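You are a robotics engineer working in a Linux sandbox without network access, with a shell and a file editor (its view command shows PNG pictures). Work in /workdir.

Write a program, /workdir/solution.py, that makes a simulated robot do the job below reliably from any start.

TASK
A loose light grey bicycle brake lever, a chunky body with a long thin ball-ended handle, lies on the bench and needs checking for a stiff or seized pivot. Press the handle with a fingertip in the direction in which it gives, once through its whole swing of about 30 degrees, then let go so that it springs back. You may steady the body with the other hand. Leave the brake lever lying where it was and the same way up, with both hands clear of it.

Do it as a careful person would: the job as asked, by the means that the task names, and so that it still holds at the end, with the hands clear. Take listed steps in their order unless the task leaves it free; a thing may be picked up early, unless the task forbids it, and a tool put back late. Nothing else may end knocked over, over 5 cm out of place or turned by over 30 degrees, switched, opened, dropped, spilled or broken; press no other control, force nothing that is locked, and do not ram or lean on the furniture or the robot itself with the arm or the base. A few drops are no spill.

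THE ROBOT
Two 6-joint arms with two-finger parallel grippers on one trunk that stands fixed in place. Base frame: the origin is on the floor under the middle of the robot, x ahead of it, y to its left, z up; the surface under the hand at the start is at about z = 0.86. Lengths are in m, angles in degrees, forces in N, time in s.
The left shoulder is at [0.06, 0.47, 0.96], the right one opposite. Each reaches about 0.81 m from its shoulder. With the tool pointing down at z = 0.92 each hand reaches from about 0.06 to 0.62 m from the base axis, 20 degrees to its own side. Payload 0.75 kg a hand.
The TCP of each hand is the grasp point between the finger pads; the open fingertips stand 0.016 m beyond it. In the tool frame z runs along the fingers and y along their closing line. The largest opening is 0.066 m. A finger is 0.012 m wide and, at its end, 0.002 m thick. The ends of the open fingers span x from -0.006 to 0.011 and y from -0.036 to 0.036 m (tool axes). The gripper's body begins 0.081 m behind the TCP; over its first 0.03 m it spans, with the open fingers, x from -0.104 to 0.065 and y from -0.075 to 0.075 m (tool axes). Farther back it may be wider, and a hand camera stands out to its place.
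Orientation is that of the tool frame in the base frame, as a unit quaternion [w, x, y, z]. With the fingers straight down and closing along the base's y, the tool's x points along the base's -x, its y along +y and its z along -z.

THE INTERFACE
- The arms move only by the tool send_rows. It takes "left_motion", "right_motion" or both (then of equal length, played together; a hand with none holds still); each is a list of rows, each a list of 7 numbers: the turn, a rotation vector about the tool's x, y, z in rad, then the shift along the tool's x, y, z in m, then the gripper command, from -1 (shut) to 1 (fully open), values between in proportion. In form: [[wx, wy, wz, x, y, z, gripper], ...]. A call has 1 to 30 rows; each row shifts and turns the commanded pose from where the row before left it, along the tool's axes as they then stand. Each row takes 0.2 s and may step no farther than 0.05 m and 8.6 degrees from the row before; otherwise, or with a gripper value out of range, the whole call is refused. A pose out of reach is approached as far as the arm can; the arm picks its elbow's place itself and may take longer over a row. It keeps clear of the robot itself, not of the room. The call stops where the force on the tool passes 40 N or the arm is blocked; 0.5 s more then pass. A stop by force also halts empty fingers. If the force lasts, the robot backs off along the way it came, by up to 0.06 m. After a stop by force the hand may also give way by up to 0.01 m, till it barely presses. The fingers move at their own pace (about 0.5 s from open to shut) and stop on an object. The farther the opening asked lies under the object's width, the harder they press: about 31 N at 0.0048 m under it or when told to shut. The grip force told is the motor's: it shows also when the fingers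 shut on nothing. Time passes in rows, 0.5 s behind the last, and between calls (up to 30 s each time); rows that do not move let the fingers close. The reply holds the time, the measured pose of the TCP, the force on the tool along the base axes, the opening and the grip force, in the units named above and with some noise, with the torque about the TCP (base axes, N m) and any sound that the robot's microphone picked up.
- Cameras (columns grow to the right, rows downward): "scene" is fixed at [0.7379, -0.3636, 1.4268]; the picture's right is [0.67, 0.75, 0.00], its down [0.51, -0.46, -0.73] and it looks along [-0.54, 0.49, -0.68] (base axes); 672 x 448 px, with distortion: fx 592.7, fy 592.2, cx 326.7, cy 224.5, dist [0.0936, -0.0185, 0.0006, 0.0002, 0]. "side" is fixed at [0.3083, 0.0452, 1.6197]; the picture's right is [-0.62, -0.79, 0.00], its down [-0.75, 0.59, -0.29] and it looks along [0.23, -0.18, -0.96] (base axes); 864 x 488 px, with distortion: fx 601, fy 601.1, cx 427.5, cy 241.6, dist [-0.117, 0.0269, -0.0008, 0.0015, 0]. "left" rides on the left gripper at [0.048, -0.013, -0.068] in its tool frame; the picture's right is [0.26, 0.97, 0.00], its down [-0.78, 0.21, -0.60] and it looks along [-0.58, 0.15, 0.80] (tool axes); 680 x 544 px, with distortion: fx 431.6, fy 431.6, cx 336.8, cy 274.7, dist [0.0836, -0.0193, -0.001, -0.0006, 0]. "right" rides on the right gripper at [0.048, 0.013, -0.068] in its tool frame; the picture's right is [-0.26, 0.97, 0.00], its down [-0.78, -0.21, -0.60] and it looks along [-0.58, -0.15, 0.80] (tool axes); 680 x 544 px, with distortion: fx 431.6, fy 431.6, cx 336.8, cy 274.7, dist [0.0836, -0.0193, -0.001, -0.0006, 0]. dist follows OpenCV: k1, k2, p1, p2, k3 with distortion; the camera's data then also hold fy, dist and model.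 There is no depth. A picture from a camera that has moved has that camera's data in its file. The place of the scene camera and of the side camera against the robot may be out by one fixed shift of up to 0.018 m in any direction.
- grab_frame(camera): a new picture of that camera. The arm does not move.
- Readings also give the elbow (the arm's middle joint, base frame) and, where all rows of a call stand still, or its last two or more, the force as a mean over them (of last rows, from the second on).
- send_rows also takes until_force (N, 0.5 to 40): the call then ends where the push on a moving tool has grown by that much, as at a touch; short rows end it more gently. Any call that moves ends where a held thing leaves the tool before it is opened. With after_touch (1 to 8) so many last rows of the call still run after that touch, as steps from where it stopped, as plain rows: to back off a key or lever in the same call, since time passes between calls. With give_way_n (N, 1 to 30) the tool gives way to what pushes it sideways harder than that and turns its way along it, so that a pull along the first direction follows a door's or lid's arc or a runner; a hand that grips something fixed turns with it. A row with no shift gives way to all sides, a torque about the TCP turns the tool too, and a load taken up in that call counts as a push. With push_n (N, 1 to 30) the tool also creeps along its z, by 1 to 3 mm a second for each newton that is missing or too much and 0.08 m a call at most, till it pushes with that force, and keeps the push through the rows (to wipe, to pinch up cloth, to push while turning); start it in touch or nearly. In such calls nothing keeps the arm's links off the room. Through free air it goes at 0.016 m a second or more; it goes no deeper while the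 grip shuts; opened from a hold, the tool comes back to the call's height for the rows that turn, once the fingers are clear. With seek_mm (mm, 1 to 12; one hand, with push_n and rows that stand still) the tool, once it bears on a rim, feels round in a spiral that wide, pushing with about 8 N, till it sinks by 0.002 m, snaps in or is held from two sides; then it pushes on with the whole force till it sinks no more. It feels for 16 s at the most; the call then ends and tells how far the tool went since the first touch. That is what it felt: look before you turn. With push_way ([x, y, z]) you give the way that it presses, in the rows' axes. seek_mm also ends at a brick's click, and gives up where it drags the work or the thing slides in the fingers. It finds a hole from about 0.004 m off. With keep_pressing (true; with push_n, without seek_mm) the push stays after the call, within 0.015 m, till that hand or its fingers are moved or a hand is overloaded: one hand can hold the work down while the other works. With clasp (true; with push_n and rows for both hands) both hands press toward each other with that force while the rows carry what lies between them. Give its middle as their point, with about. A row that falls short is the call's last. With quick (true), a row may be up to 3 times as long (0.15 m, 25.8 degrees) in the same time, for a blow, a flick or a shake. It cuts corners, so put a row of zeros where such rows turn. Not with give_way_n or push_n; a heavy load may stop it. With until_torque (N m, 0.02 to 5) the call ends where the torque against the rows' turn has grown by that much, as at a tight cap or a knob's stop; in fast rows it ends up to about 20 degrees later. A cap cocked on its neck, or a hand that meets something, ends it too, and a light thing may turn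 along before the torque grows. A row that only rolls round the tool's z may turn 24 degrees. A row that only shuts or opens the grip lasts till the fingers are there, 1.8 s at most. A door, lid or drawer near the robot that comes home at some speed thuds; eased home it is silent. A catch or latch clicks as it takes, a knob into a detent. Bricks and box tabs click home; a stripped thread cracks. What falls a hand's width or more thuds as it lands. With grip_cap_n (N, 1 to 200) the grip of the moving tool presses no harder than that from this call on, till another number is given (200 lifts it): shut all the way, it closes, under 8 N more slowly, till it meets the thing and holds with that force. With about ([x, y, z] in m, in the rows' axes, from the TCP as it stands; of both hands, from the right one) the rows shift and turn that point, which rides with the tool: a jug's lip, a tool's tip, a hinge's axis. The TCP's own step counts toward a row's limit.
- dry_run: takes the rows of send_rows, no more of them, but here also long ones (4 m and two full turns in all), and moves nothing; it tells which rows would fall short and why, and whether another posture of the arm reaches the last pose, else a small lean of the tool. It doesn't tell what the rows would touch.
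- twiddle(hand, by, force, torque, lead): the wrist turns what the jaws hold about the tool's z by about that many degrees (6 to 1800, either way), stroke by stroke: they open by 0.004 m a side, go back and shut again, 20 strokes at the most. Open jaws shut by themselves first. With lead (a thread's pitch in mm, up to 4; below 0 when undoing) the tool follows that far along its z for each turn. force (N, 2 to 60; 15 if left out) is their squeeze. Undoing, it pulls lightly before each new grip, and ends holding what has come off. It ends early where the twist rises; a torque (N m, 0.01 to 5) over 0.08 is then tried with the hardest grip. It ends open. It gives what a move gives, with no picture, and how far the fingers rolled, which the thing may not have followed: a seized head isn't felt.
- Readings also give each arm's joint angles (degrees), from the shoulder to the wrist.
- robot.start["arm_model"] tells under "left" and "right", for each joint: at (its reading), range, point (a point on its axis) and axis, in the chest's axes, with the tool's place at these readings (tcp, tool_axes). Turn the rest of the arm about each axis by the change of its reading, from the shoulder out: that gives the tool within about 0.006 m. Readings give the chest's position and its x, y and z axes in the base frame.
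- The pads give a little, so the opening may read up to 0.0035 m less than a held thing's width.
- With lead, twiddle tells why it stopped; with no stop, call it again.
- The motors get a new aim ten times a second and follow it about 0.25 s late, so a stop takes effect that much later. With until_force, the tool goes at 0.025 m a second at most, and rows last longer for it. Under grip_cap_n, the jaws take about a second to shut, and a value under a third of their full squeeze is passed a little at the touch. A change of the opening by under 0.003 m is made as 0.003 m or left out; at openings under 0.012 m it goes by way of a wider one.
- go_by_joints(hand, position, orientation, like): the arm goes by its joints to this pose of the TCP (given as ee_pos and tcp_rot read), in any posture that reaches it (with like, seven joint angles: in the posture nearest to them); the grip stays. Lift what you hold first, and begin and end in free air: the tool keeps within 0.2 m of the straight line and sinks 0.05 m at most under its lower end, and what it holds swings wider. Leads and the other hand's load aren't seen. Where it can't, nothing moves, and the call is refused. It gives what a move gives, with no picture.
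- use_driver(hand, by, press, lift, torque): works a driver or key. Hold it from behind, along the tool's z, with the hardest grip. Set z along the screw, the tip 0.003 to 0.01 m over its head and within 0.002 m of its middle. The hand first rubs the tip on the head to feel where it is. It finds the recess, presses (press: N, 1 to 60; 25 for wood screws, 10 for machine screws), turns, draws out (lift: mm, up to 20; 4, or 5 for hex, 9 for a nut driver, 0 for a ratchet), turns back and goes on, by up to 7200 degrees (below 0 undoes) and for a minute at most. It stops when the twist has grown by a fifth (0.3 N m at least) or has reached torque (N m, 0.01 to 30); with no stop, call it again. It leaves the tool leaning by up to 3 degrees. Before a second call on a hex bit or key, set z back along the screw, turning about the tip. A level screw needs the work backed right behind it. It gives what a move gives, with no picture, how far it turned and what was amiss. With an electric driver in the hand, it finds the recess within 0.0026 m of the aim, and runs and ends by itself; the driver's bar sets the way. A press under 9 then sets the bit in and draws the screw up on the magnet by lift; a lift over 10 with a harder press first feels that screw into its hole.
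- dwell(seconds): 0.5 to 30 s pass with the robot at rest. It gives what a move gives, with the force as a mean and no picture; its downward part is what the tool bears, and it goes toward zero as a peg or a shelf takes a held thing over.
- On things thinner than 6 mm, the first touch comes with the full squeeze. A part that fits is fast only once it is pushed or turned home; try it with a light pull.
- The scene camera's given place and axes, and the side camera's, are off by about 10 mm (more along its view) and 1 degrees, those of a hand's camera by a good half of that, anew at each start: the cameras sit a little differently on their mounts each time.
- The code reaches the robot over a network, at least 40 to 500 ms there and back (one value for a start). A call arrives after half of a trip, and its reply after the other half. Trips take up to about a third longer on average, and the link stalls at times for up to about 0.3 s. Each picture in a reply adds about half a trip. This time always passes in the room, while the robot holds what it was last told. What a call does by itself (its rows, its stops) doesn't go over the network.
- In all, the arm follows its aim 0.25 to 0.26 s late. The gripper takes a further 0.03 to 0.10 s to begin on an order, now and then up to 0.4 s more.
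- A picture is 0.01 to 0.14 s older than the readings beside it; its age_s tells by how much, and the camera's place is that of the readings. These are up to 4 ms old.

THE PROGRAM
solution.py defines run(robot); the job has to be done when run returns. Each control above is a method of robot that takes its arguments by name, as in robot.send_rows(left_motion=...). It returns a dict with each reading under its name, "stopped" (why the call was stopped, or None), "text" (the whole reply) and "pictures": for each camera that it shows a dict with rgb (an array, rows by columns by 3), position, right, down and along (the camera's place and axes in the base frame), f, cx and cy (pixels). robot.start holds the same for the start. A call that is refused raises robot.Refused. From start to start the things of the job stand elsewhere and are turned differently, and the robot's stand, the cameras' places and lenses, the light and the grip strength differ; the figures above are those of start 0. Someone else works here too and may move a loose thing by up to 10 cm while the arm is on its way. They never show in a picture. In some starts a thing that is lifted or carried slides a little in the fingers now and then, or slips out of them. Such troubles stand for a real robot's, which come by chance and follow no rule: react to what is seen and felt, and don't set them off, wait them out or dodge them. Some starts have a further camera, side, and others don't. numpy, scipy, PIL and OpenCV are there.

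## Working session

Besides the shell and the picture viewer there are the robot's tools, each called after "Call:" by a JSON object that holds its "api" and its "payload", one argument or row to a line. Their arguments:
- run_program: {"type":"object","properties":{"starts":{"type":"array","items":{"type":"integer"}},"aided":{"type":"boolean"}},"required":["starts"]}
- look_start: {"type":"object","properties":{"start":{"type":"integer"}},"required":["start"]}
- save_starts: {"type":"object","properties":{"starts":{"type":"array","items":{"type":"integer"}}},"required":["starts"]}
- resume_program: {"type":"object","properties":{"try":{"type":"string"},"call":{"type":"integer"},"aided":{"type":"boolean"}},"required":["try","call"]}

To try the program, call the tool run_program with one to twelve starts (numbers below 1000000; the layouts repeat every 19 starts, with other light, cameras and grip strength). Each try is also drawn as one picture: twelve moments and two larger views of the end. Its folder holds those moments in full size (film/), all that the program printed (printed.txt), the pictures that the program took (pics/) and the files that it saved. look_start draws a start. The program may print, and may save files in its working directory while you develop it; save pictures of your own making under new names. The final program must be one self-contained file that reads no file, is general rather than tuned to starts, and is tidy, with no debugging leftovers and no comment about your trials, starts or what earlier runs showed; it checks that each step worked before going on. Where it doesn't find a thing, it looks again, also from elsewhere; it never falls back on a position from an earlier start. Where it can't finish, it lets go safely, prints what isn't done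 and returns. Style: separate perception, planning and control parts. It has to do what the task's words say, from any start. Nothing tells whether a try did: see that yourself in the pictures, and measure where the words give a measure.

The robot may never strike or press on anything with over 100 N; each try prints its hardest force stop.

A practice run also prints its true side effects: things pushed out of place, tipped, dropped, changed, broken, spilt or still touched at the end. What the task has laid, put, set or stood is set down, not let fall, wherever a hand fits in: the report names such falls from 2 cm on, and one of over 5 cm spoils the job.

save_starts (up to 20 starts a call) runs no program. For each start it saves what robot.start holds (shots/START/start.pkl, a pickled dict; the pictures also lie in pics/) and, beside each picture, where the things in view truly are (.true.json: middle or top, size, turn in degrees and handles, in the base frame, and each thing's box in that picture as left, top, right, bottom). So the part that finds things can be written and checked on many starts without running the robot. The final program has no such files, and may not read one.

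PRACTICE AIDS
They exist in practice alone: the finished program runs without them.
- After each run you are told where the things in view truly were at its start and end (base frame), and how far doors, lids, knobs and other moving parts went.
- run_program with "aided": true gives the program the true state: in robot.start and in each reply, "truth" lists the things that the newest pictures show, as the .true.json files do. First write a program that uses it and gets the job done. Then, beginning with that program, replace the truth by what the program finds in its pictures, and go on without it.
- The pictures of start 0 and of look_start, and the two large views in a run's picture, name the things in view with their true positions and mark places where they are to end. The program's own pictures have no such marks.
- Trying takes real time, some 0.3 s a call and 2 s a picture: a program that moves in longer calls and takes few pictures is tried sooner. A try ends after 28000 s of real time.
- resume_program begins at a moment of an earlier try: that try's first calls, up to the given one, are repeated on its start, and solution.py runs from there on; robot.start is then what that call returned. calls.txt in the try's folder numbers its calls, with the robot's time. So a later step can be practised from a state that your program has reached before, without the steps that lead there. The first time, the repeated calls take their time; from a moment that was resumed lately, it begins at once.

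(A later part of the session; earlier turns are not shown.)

View /workdir/work/sheet_scene.png

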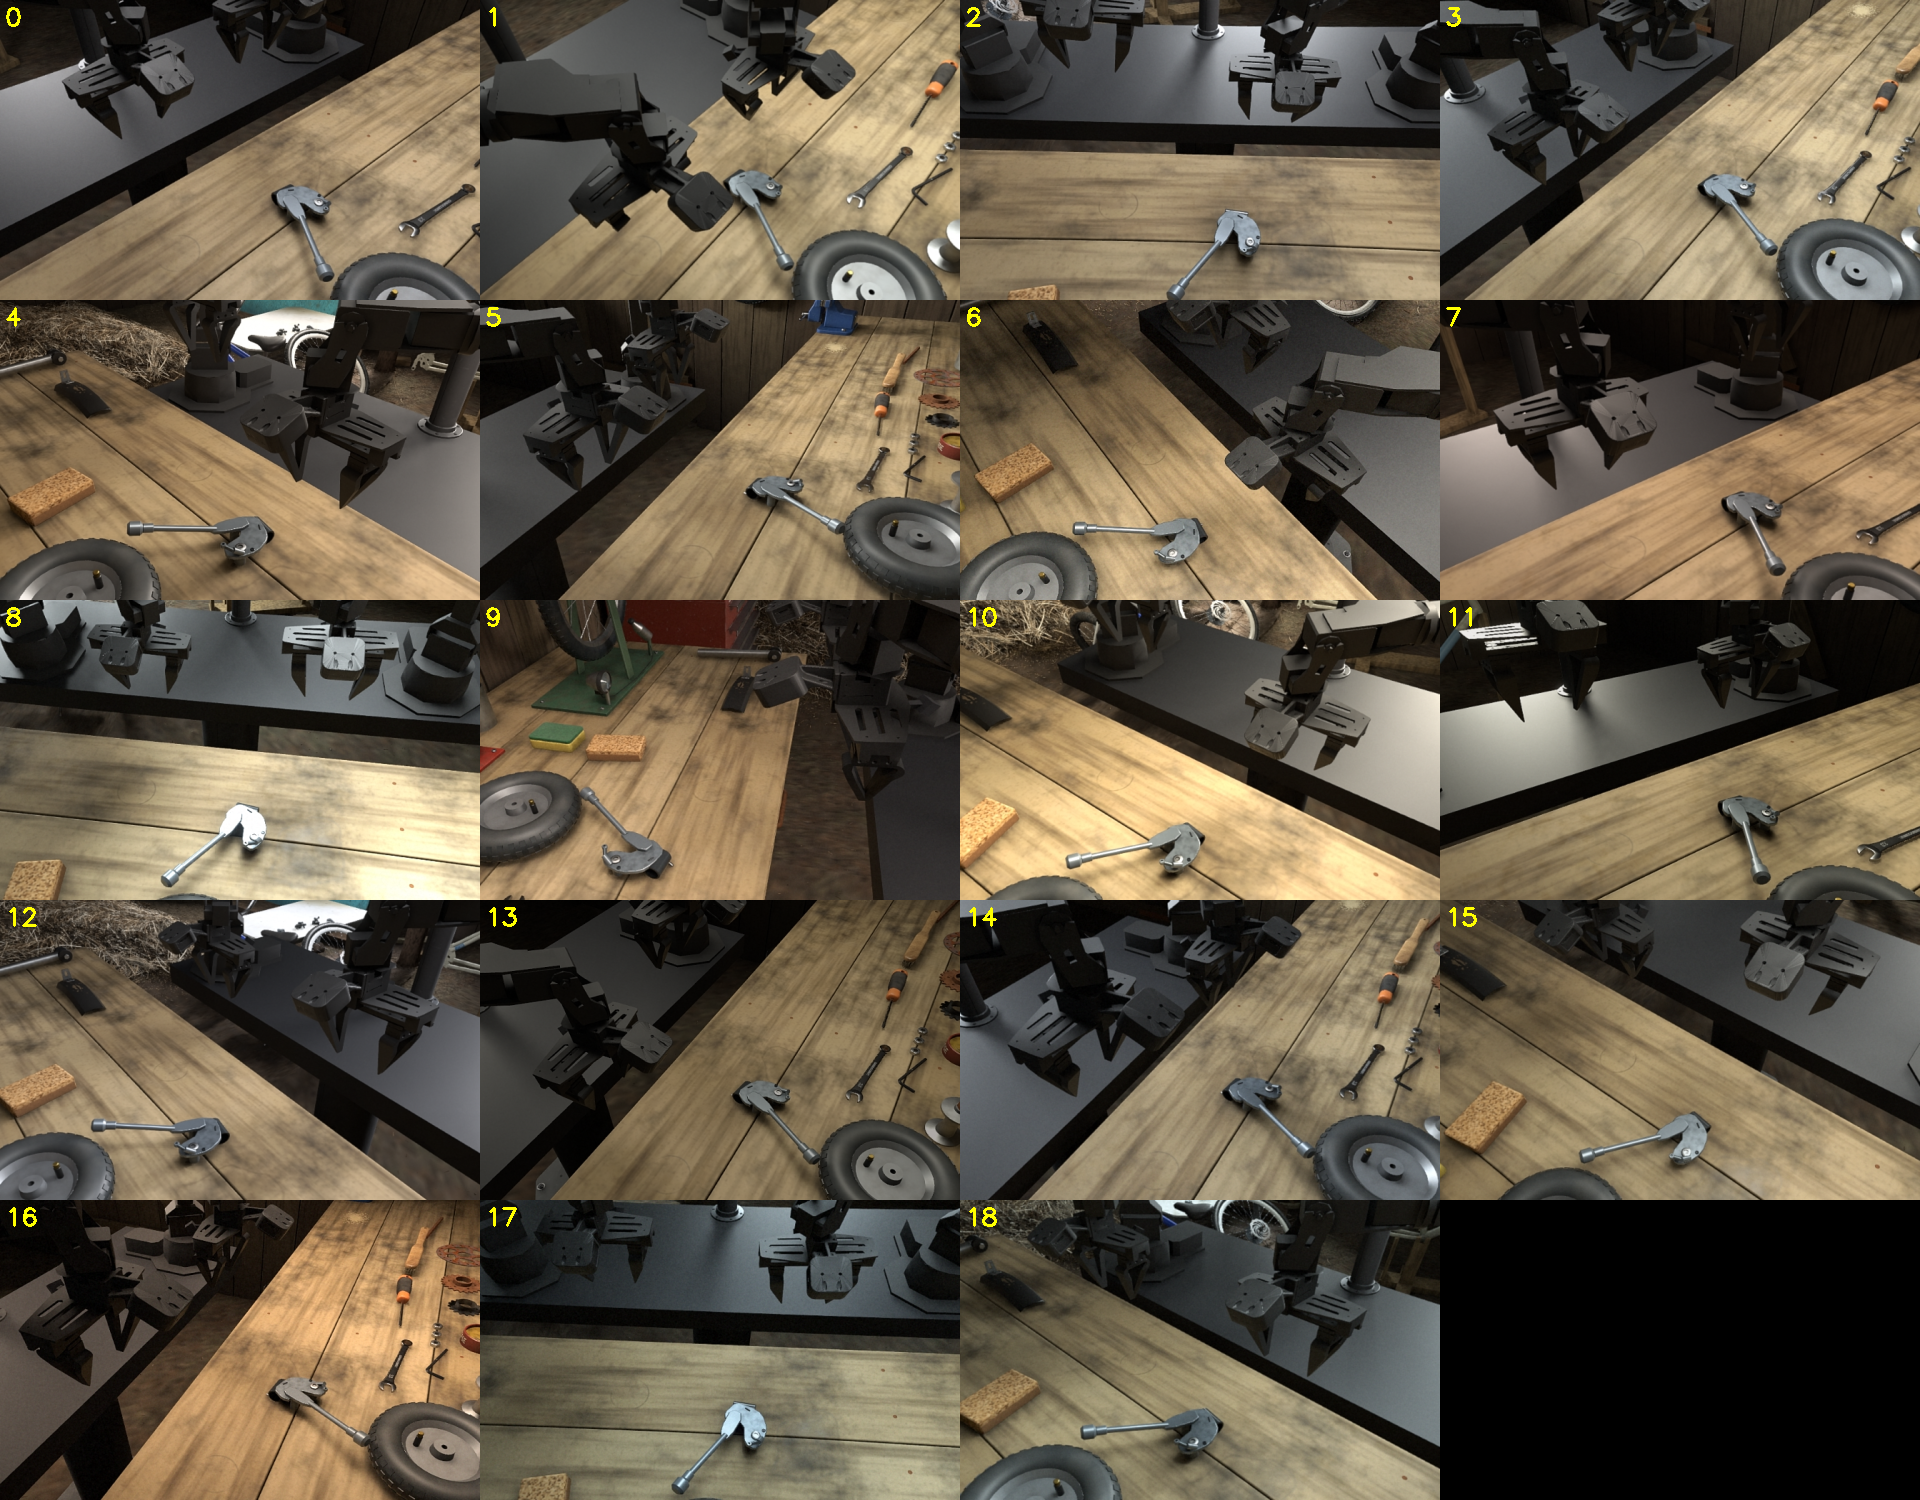

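View /workdir/work/sheet_side.png

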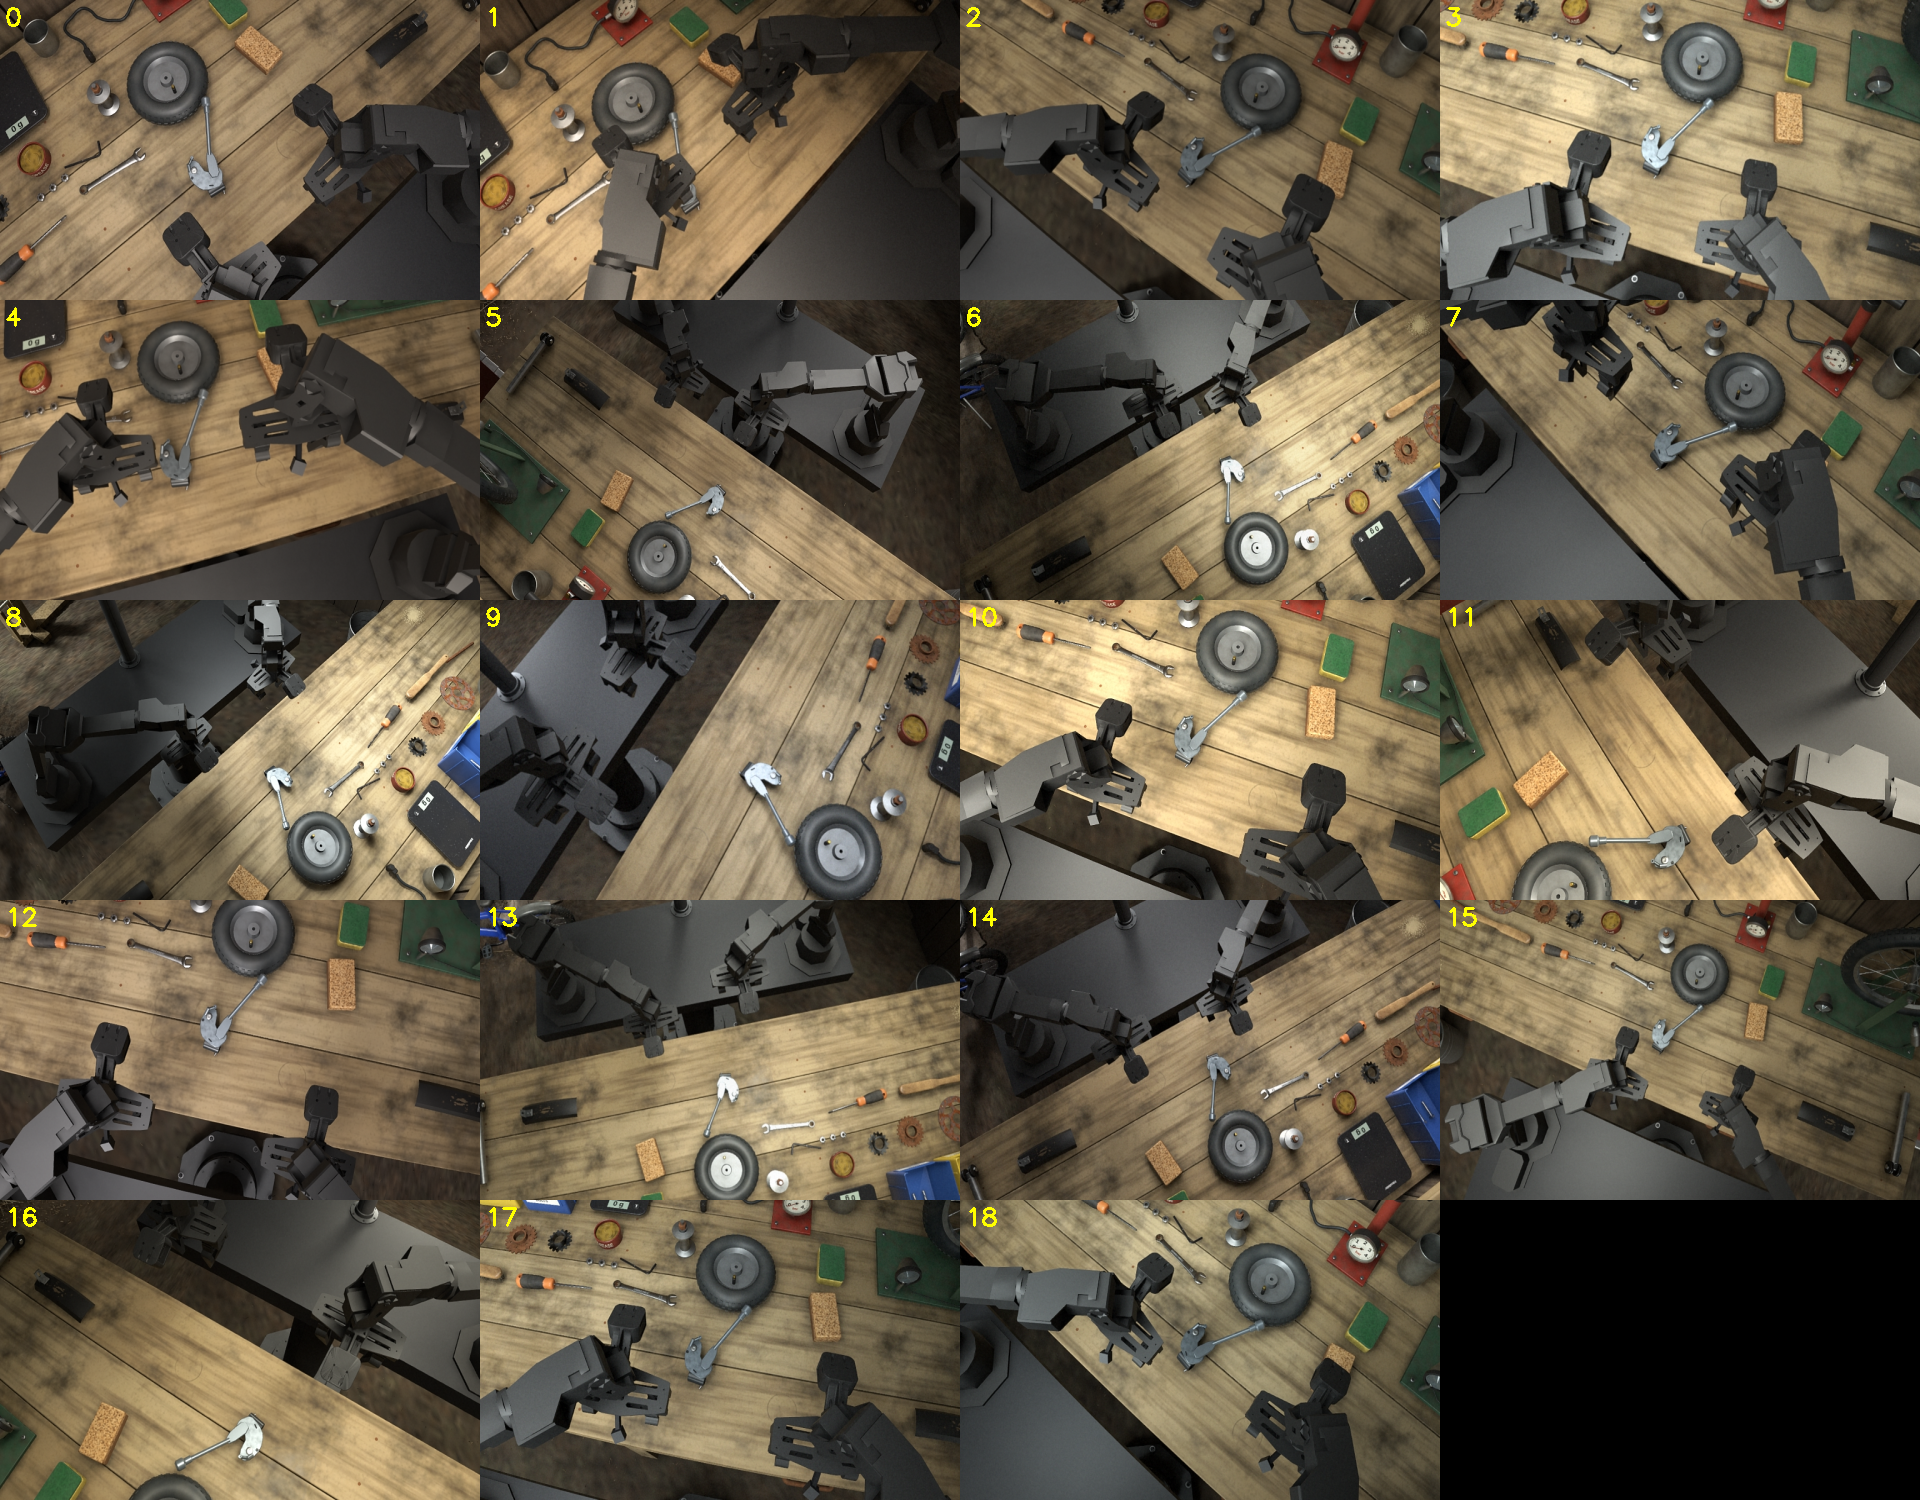

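```bash
cd /workdir; python3 - <<'E'
import json,glob,pickle,cv2,numpy as np
ims=[]
for i,cam in [(0,'scene'),(2,'scene'),(4,'scene'),(5,'scene'),(9,'scene'),(11,'scene'),(12,'scene'),(9,'side'),(12,'side')]:
    s=pickle.load(open(f'/workdir/shots/{i}/start.pkl','rb'))
    d={t['name']:t for t in json.load(open(f'/workdir/shots/{i}/pics/000_{cam}.true.json'))['things']}
    b=np.array([d['brake lever']['box'],d['brake lever arm']['box']])
    x0,y0=b[:,:2].min(0);x1,y1=b[:,2:].max(0)
    c=np.array([(x0+x1)/2,(y0+y1)/2]);r=max(x1-x0,y1-y0)/2+8
    k=260/r
    M=np.array([[k,0,260-k*c[0]],[0,k,260-k*c[1]]])
    ims.append(cv2.warpAffine(s['pictures'][cam]['rgb'][...,::-1],M,(520,520),flags=cv2.INTER_CUBIC))
cv2.imwrite('work/z.png',np.vstack([np.hstack(ims[r*3:r*3+3]) for r in range(3)]))
E
```

```text
(no output)
```

View /workdir/work/z.png

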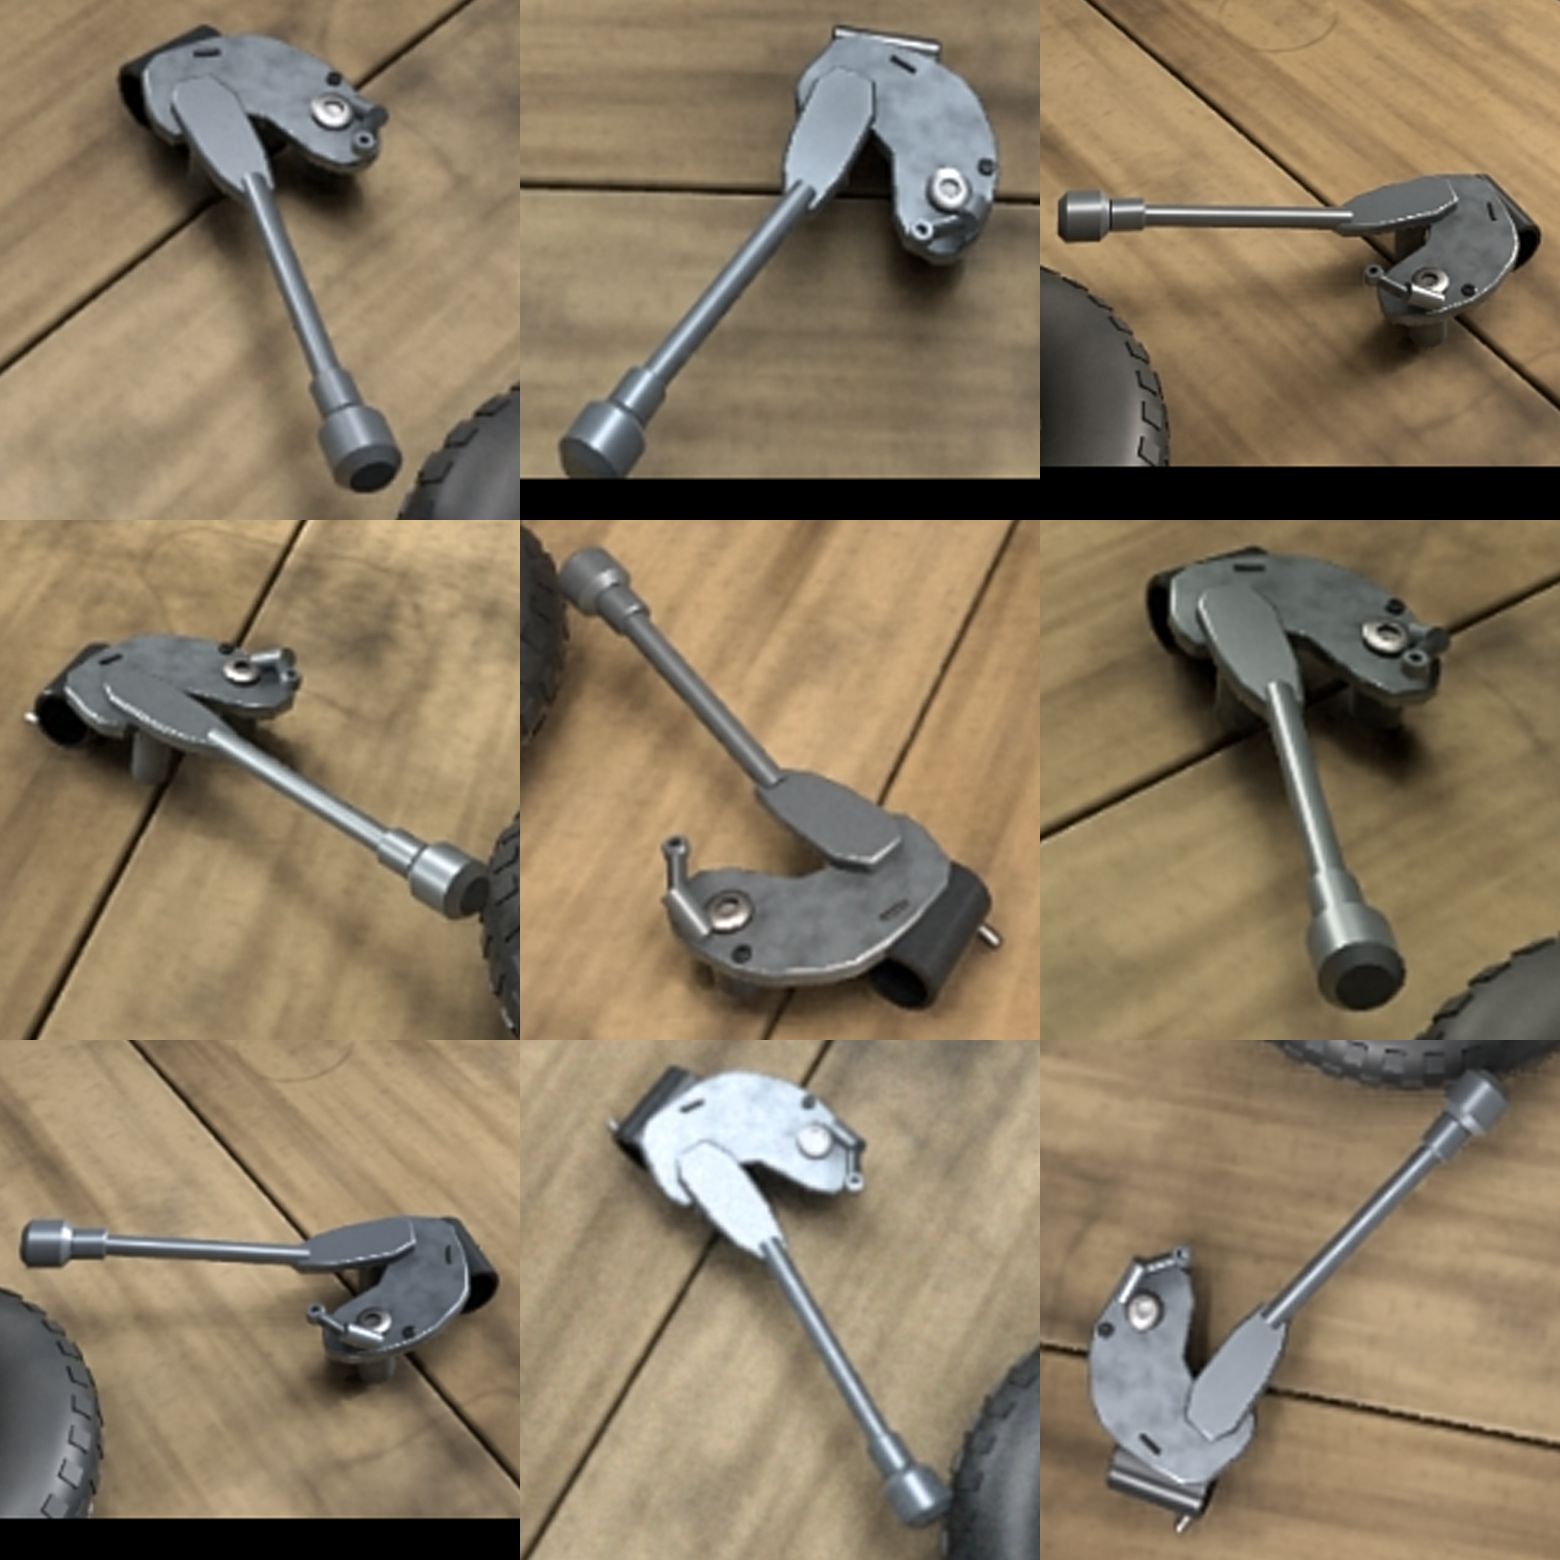

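```bash
cd /workdir; cat > work/exp_common.py <<'E'
import numpy as np, pickle
from scipy.spatial.transform import Rotation as Rot
np.set_printoptions(precision=4, suppress=True, linewidth=200)
DOWN=np.diag([-1.,1,-1])
def q2R(q): return Rot.from_quat([q[1],q[2],q[3],q[0]]).as_matrix()
def R2q(R):
    x,y,z,w=Rot.from_matrix(R).as_quat(); return [w,x,y,z]
def rz(d): return Rot.from_euler('z',d,degrees=True).as_matrix()
def ry(d): return Rot.from_euler('y',d,degrees=True).as_matrix()
def rx(d): return Rot.from_euler('x',d,degrees=True).as_matrix()
class Bot:
    def __init__(s,robot):
        s.r=robot; s.last=robot.start; s.log=[]
        s.cmd={h:(np.array(robot.start[h+'_ee_pos']),q2R(robot.start[h+'_tcp_rot'])) for h in('left','right')}
        s.grip={'left':1.,'right':1.}
    def meas(s,h): return np.array(s.last[h+'_ee_pos']),q2R(s.last[h+'_tcp_rot'])
    def rows(s,h,p,R,n):
        p0,R0=s.cmd[h]; rv=Rot.from_matrix(R0.T@R).as_rotvec()/n; out=[]; Rc=R0
        for i in range(n):
            out.append([*map(float,rv),*map(float,Rc.T@(p-p0)/n),s.grip[h]]); Rc=Rc@Rot.from_rotvec(rv).as_matrix()
        return out
    def move(s,goals,step=0.025,ang=6,hold=0,**kw):
        n=1
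        for h,(p,R) in goals.items():
            n=max(n,int(np.ceil(np.linalg.norm(np.array(p)-s.cmd[h][0])/step)),int(np.ceil(np.degrees(Rot.from_matrix(s.cmd[h][1].T@R).magnitude())/ang)))
        n=min(n,30-hold)
        a={h+'_motion':s.rows(h,np.array(p),R,n)+[[0]*6+[s.grip[h]]]*hold for h,(p,R) in goals.items()}
        s.last=s.r.send_rows(**a,**kw)
        for h,(p,R) in goals.items(): s.cmd[h]=(np.array(p),R)
        s.show(goals)
        return s.last
    def show(s,hs):
        for h in hs:
            p,R=s.meas(h)
            print('t%.1f'%s.last['time_s'],h,'cmd',s.cmd[h][0],'err mm',((p-s.cmd[h][0])*1e3).round(1),'rot',np.degrees(Rot.from_matrix(R@s.cmd[h][1].T).as_rotvec()).round(1),'F',s.last[h+'_wrist_force'],'M',s.last[h+'_moment'],'w',s.last[h+'_width'],s.last[h+'_finger_force'],s.last['stopped'],list(s.last.get('pictures',{})))
    def snap(s,c,tag=''):
        r=s.r.grab_frame(camera=c); s.log.append((tag,c,r)); return r
    def save(s): pickle.dump(s.log,open('log.pkl','wb'))
E
cat work/exp_common.py > solution.py; cat >> solution.py <<'E'
def run(robot):
    b=Bot(robot)
    T={t['name']:t for t in robot.start['truth']}
    c=np.array(T['brake lever']['centre'])
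    r=b.move({'right':(np.array([0.33,-0.3,1.1]),DOWN)})
    print(r['text']); print(r.keys())
    for i in range(2): b.move({'right':b.cmd['right']})
    r=b.snap('left'); print(r['text']); print(r.keys())
    views=[((-0.12,0,0.17),0,0),((-0.06,0,0.13),0,0),((-0.02,0,0.09),0,0),((0.0,0.0,0.12),0,25),((0.05,-0.04,0.16),0,25),((-0.07,0,0.06),0,-20),
       ((0,0.07,0.10),-90,0),((0,0.09,0.05),-90,-25),((0.07,0.06,0.09),-135,0),((-0.06,0.06,0.07),-45,-15)]
    for d,yaw,pitch in views:
        b.move({'left':(c+d,rz(yaw)@ry(pitch)@DOWN)},hold=2)
        b.snap('left'); 
    b.snap('scene')
    b.move({'left':(np.array([0.33,0.3,1.1]),DOWN)})
    views=[((-0.08,-0.04,0.17),0,0),((0,-0.08,0.10),90,0),((0.06,-0.12,0.12),90,0),((-0.03,-0.1,0.05),70,-25),((0.08,-0.07,0.10),135,0),((0.05,-0.05,0.16),50,25)]
    for d,yaw,pitch in views:
        b.move({'right':(c+d,rz(yaw)@ry(pitch)@DOWN)},hold=2)
        b.snap('right')
    b.snap('scene')
    b.move({'right':(np.array([0.33,-0.3,1.1]),DOWN)})
    b.save()
E
```

```text
(no output)
```

Call:
{"api": "run_program", "payload": {
  "starts": [0],
  "aided": true
}}

```text
start 0: the program ran to its end; ended at 46 s after 40 calls; force stops 0; side effects: sander is still touched; picture: runs/002_start0/film.png
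truly, at the start (base frame, m): brake lever arm middle [0.549, -0.058, 0.903], turned to -0.0 degrees (shut 0.0, open 30.0); brake lever middle [0.48, 0.0, 0.882], turned -90.0 degrees; sanding block middle [0.64, -0.28, 0.875], turned -170.0 degrees; spanner middle [0.63, 0.17, 0.864], turned -96.0 degrees; right bench drawer middle [0.524, -0.3, 0.723], slid to 0.0 (shut 0.0, open 0.34); scooter wheel middle [0.71, -0.05, 0.885], turned -180.0 degrees
truly, at the end (base frame, m): brake lever arm middle [0.549, -0.058, 0.903], turned to -0.0 degrees (shut 0.0, open 30.0); sanding block middle [0.644, -0.289, 0.875], turned -172.0 degrees; sponge middle [0.78, -0.29, 0.876]; scooter wheel middle [0.71, -0.05, 0.885], turned -180.0 degrees; brake lever middle [0.48, 0.0, 0.882], turned -90.0 degrees; gauge needle middle [0.895, -0.171, 0.93], turned to -0.0 degrees (shut 0.0, open 240.0); wheel hub middle [0.77, 0.095, 0.909], turned 180.0 degrees; hub nut middle [0.77, 0.095, 0.944], turned 180.0 degrees; short mudguard middle [0.44, -0.6, 0.886], turned -92.0 degrees; brush tin middle [1.0, -0.32, 0.91], turned -180.0 degrees; pump handle middle [0.96, -0.18, 1.084], slid to 0.155 (shut 0.0, open 0.16); spanner middle [0.63, 0.17, 0.864], turned -96.0 degrees; pump chuck middle [0.906, 0.07, 0.875], turned -180.0 degrees; cross screwdriver middle [0.61, 0.41, 0.875], turned -85.0 degrees
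truly, parts that move: brake lever arm turns from 0 (shut) to 30 (open) degrees: -0 at the start, -0 to -0 on the way, -0 at the end; right bench drawer slides from 0 (shut) to 340 (open) mm: 0 at the start, 0 to 0 on the way, 0 at the end; gauge needle turns from 0 (shut) to 240 (open) degrees: -0 at the start, -0 to -0 on the way, -0 at the end; pump handle slides from 0 (shut) to 160 (open) mm: 155 at the start, 155 to 155 on the way, 155 at the end
  0.    1.012] err mm [-72.8  23.5  40.3] rot [0.  0.  0.1] F [-3.6, 6.0, 2.0] M [0.09, 0.03, 0.05] w 0.066 0.1 None []
t7.8 left cmd [0.46  0.    0.972] err mm [-75.1  25.6  39. ] rot [0.2 0.2 0.1] F [-3.3, 3.3, 3.8] M [0.41, 0.2, 0.09] w 0.066 0.0 None []
t8.7 left cmd [0.48  0.    1.002] err mm [-95.   25.5   9. ] rot [  0.3 -24.8   0.1] F [-3.0, 2.7, 3.7] M [0.4, 0.2, 0.07] w 0.066 0.1 None []
t9.6 left cmd [ 0.53  -0.04   1.042] err mm [-144.8   65.5  -31. ] rot [  0.1 -24.9   0.1] F [-3.0, 3.9, 3.2] M [0.37, 0.17, 0.07] w 0.066 0.2 None []
t12.3 left cmd [0.41  0.    0.942] err mm [-81.7  61.4 -63. ] rot [ -0.2 -26.5  -0.7] F [7.0, -8.8, 8.1] M [0.44, -0.17, 0.15] w 0.0655 0.2 None []
t16.6 left cmd [0.48  0.07  0.982] err mm [-115.9   65.6  -63.9] rot [  1.  -24.   -0.6] F [0.2, -1.1, -10.3] M [-0.31, -0.18, -0.17] w 0.066 0.1 None []
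t18.7 left cmd [0.48  0.09  0.932] err mm [-92.4  62.5 -39.8] rot [ -0.4 -25.3   0.1] F [2.0, -2.4, 6.6] M [0.31, 0.35, -0.1] w 0.066 0.0 None []
t21.6 left cmd [0.55  0.06  0.972] err mm [-116.7   66.7  -16.8] rot [ -0.3 -25.    0.4] F [-10.9, 14.1, -3.6] M [-0.42, -0.15, -0.11] w 0.066 0.1 None []
t25.9 left cmd [0.42  0.06  0.952] err mm [-82.9  69.2 -64.4] rot [ -0.1 -26.2   1.6] F [9.1, 0.2, 7.4] M [-0.01, 0.02, 0.15] w 0.0645 0.0 None []
t29.1 left cmd [0.33 0.3  1.1 ] err mm [-147.7   62.2 -125.7] rot [ -0.7 -25.5   0. ] F [6.4, -8.9, 3.1] M [-0.32, -0.18, -0.22] w 0.066 0.3 None []
t31.9 right cmd [ 0.4   -0.04   1.052] err mm [ -4.9 -22.2   8. ] rot [ 0.5 -0.2  0. ] F [-2.8, -4.9, 0.2] M [0.11, -0.01, 0.07] w 0.066 0.0 None []
t35.9 right cmd [ 0.48  -0.08   0.982] err mm [ -6.4 -20.7   7.5] rot [ 0.4 -0.2 -0.1] F [-11.5, -9.4, -2.8] M [0.16, -0.2, -0.05] w 0.066 0.1 None []
t37.0 right cmd [ 0.54  -0.12   1.002] err mm [-46.9   5.8  -7.5] rot [ 0.4 -0.4 -0.2] F [-6.6, -5.2, 0.2] M [0.16, -0.35, -0.06] w 0.066 0.1 None []
t39.5 right cmd [ 0.45  -0.1    0.932] err mm [-45.    3.1 -22.9] rot [-1.1  0.7  0.3] F [15.2, 12.8, -0.8] M [-0.34, 0.28, 0.17] w 0.066 0.1 None []
t42.3 right cmd [ 0.56  -0.07   0.982] err mm [-71.4  -4.  -28.8] rot [  5.1   1.9 -14.4] F [3.3, 1.8, 0.6] M [-0.21, 0.35, 0.03] w 0.066 0.1 None []
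t43.2 right cmd [ 0.53  -0.05   1.042] err mm [ -41.1  -24.8 -101. ] rot [31.3 -3.4 68.7] F [16.7, 14.0, -0.5] M [-0.23, 0.37, 0.12] w 0.066 0.1 None []
t46.0 right cmd [ 0.33 -0.3   1.1 ] err mm [ 266.2   51.7 -216.5] rot [24.2 -5.6 86.2] F [7.1, 3.1, 5.9] M [-0.24, 0.04, 0.1] w 0.066 0.1 None []
```

```bash
cd /workdir/runs/002_start0; ls . pics film; head -c 7000 printed.txt; cat calls.txt | cut -c1-250 | head -50
```

```text
.:
calls.txt
film
film.png
log.pkl
pics
printed.txt
solution.py

film:
00_0s.png
01_5s.png
02_12s.png
03_19s.png
04_26s.png
05_26s.png
06_26s.png
07_32s.png
08_37s.png
09_42s.png
10_43s.png
11_46s.png

pics:
000_left.json
000_left.png
000_right.json
000_right.png
000_scene.json
000_scene.png
000_side.json
000_side.png
004_left.json
004_left.png
007_left.json
007_left.png
009_left.json
009_left.png
011_left.json
011_left.png
013_left.json
013_left.png
015_left.json
015_left.png
018_left.json
018_left.png
020_left.json
020_left.png
023_left.json
023_left.png
025_left.json
025_left.png
028_left.json
028_left.png
029_scene.json
029_scene.png
033_right.json
033_right.png
035_right.json
035_right.png
038_right.json
038_right.png
040_right.json
040_right.png
043_right.json
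043_right.png
045_right.json
045_right.png
046_scene.json
046_scene.png
t1.8 right cmd [ 0.33 -0.3   1.1 ] err mm [ 2.6  3.7 -3.2] rot [-0.2  0.3  0.1] F [11.8, 8.4, 6.4] M [0.17, -0.38, -0.03] w 0.066 0.1 None []
time_s: 1.8
left_ee_pos: [0.2789, 0.0803, 1.0619]
left_tcp_rot: [-0.003, 0.0, 1.0, 0.004]
left_wrist_force: [-1.2, 1.9, -1.6]
left_moment: [-0.18, -0.18, 0.07]
left_width: 0.066
left_finger_force: 0.0
left_joint angles: [60.6, 18.4, 0.0, 64.7, 0.1, 97.5, 60.6]
left_elbow: [0.1341, 0.3379, 1.2261]
right_ee_pos: [0.3326, -0.2963, 1.0968]
right_tcp_rot: [-0.003, -0.001, 1.0, -0.002]
right_wrist_force: [11.8, 8.4, 6.4]
right_moment: [0.17, -0.38, -0.03]
right_width: 0.066
right_finger_force: 0.1
right_joint angles: [32.5, -6.3, 0.0, 90.2, 0.0, 96.5, 32.4]
right_elbow: [0.0819, -0.456, 1.265]
right joints allow a turn about the tool's z of: [140.0, -200.0]
chest position: [0.0001, -0.0002, 0.9601]
chest axes: [[1.0, 0.0, 0.0], [0.0, 1.0, 0.0], [0.0, 0.0, 1.0]]
dict_keys(['stopped', 'text', 'time_s', 'left_ee_pos', 'left_tcp_rot', 'left_wrist_force', 'left_moment', 'left_width', 'left_finger_force', 'left_joint angles', 'left_elbow', 'right_ee_pos', 'right_tcp_rot', 'right_wrist_force', 'right_moment', 'right_width', 'right_finger_force', 'right_joint angles', 'right_elbow', "right joints allow a turn about the tool's z of", 'chest position', 'chest axes', 'truth', 'pictures'])
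t2.6 right cmd [ 0.33 -0.3   1.1 ] err mm [ 2.7  3.  -3.1] rot [-0.2  0.3  0. ] F [11.6, 9.1, 5.6] M [0.15, -0.41, -0.05] w 0.066 0.1 None []
t3.6 right cmd [ 0.33 -0.3   1.1 ] err mm [ 2.5  2.8 -3.2] rot [-0.2  0.3  0. ] F [10.7, 7.2, 5.5] M [0.18, -0.39, -0.03] w 0.066 0.0 None []
taken
dict_keys(['stopped', 'text', 'taken', 'truth', 'pictures'])
t5.2 left cmd [0.36  0.    1.052] err mm [-22.1  21.9   7.5] rot [-0.2 -0.1  0. ] F [-7.7, 9.1, -3.7] M [-0.25, -0.2, 0.04] w 0.066 0.2 None []
t6.1 left cmd [0.42  0.    1.012] err mm [-72.8  23.5  40.3] rot [0.  0.  0.1] F [-3.6, 6.0, 2.0] M [0.09, 0.03, 0.05] w 0.066 0.1 None []
t7.8 left cmd [0.46  0.    0.972] err mm [-75.1  25.6  39. ] rot [0.2 0.2 0.1] F [-3.3, 3.3, 3.8] M [0.41, 0.2, 0.09] w 0.066 0.0 None []
t8.7 left cmd [0.48  0.    1.002] err mm [-95.   25.5   9. ] rot [  0.3 -24.8   0.1] F [-3.0, 2.7, 3.7] M [0.4, 0.2, 0.07] w 0.066 0.1 None []
t9.6 left cmd [ 0.53  -0.04   1.042] err mm [-144.8   65.5  -31. ] rot [  0.1 -24.9   0.1] F [-3.0, 3.9, 3.2] M [0.37, 0.17, 0.07] w 0.066 0.2 None []
t12.3 left cmd [0.41  0.    0.942] err mm [-81.7  61.4 -63. ] rot [ -0.2 -26.5  -0.7] F [7.0, -8.8, 8.1] M [0.44, -0.17, 0.15] w 0.0655 0.2 None []
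t16.6 left cmd [0.48  0.07  0.982] err mm [-115.9   65.6  -63.9] rot [  1.  -24.   -0.6] F [0.2, -1.1, -10.3] M [-0.31, -0.18, -0.17] w 0.066 0.1 None []
t18.7 left cmd [0.48  0.09  0.932] err mm [-92.4  62.5 -39.8] rot [ -0.4 -25.3   0.1] F [2.0, -2.4, 6.6] M [0.31, 0.35, -0.1] w 0.066 0.0 None []
t21.6 left cmd [0.55  0.06  0.972] err mm [-116.7   66.7  -16.8] rot [ -0.3 -25.    0.4] F [-10.9, 14.1, -3.6] M [-0.42, -0.15, -0.11] w 0.066 0.1 None []
t25.9 left cmd [0.42  0.06  0.952] err mm [-82.9  69.2 -64.4] rot [ -0.1 -26.2   1.6] F [9.1, 0.2, 7.4] M [-0.01, 0.02, 0.15] w 0.0645 0.0 None []
t29.1 left cmd [0.33 0.3  1.1 ] err mm [-147.7   62.2 -125.7] rot [ -0.7 -25.5   0. ] F [6.4, -8.9, 3.1] M [-0.32, -0.18, -0.22] w 0.066 0.3 None []
t31.9 right cmd [ 0.4   -0.04   1.052] err mm [ -4.9 -22.2   8. ] rot [ 0.5 -0.2  0. ] F [-2.8, -4.9, 0.2] M [0.11, -0.01, 0.07] w 0.066 0.0 None []
t35.9 right cmd [ 0.48  -0.08   0.982] err mm [ -6.4 -20.7   7.5] rot [ 0.4 -0.2 -0.1] F [-11.5, -9.4, -2.8] M [0.16, -0.2, -0.05] w 0.066 0.1 None []
t37.0 right cmd [ 0.54  -0.12   1.002] err mm [-46.9   5.8  -7.5] rot [ 0.4 -0.4 -0.2] F [-6.6, -5.2, 0.2] M [0.16, -0.35, -0.06] w 0.066 0.1 None []
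t39.5 right cmd [ 0.45  -0.1    0.932] err mm [-45.    3.1 -22.9] rot [-1.1  0.7  0.3] F [15.2, 12.8, -0.8] M [-0.34, 0.28, 0.17] w 0.066 0.1 None []
t42.3 right cmd [ 0.56  -0.07   0.982] err mm [-71.4  -4.  -28.8] rot [  5.1   1.9 -14.4] F [3.3, 1.8, 0.6] M [-0.21, 0.35, 0.03] w 0.066 0.1 None []
t43.2 right cmd [ 0.53  -0.05   1.042] err mm [ -41.1  -24.8 -101. ] rot [31.3 -3.4 68.7] F [16.7, 14.0, -0.5] M [-0.23, 0.37, 0.12] w 0.066 0.1 None []
t46.0 right cmd [ 0.33 -0.3   1.1 ] err mm [ 266.2   51.7 -216.5] rot [24.2 -5.6 86.2] F [7.1, 3.1, 5.9] M [-0.24, 0.04, 0.1] w 0.066 0.1 None []
1 1.8 s send_rows
2 2.6 s send_rows
3 3.6 s send_rows
4 3.6 s grab_frame
5 5.2 s send_rows
6 5.3 s grab_frame
7 6.1 s send_rows
8 6.2 s grab_frame
9 7.8 s send_rows
10 7.8 s grab_frame
11 8.7 s send_rows
12 8.7 s grab_frame
13 9.6 s send_rows
14 9.6 s grab_frame
15 12.3 s send_rows
16 12.4 s grab_frame
17 16.6 s send_rows
18 16.7 s grab_frame
19 18.7 s send_rows
20 18.8 s grab_frame
21 21.6 s send_rows
22 21.6 s grab_frame
23 25.9 s send_rows
24 26.0 s grab_frame
25 26.1 s grab_frame
26 29.1 s send_rows
27 31.9 s send_rows
28 31.9 s grab_frame
29 35.9 s send_rows
30 36.0 s grab_frame
31 37.0 s send_rows
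32 37.1 s grab_frame
33 39.5 s send_rows
34 39.5 s grab_frame
35 42.3 s send_rows
36 42.4 s grab_frame
37 43.2 s send_rows
38 43.2 s grab_frame
39 43.3 s grab_frame
40 46.0 s send_rows
```

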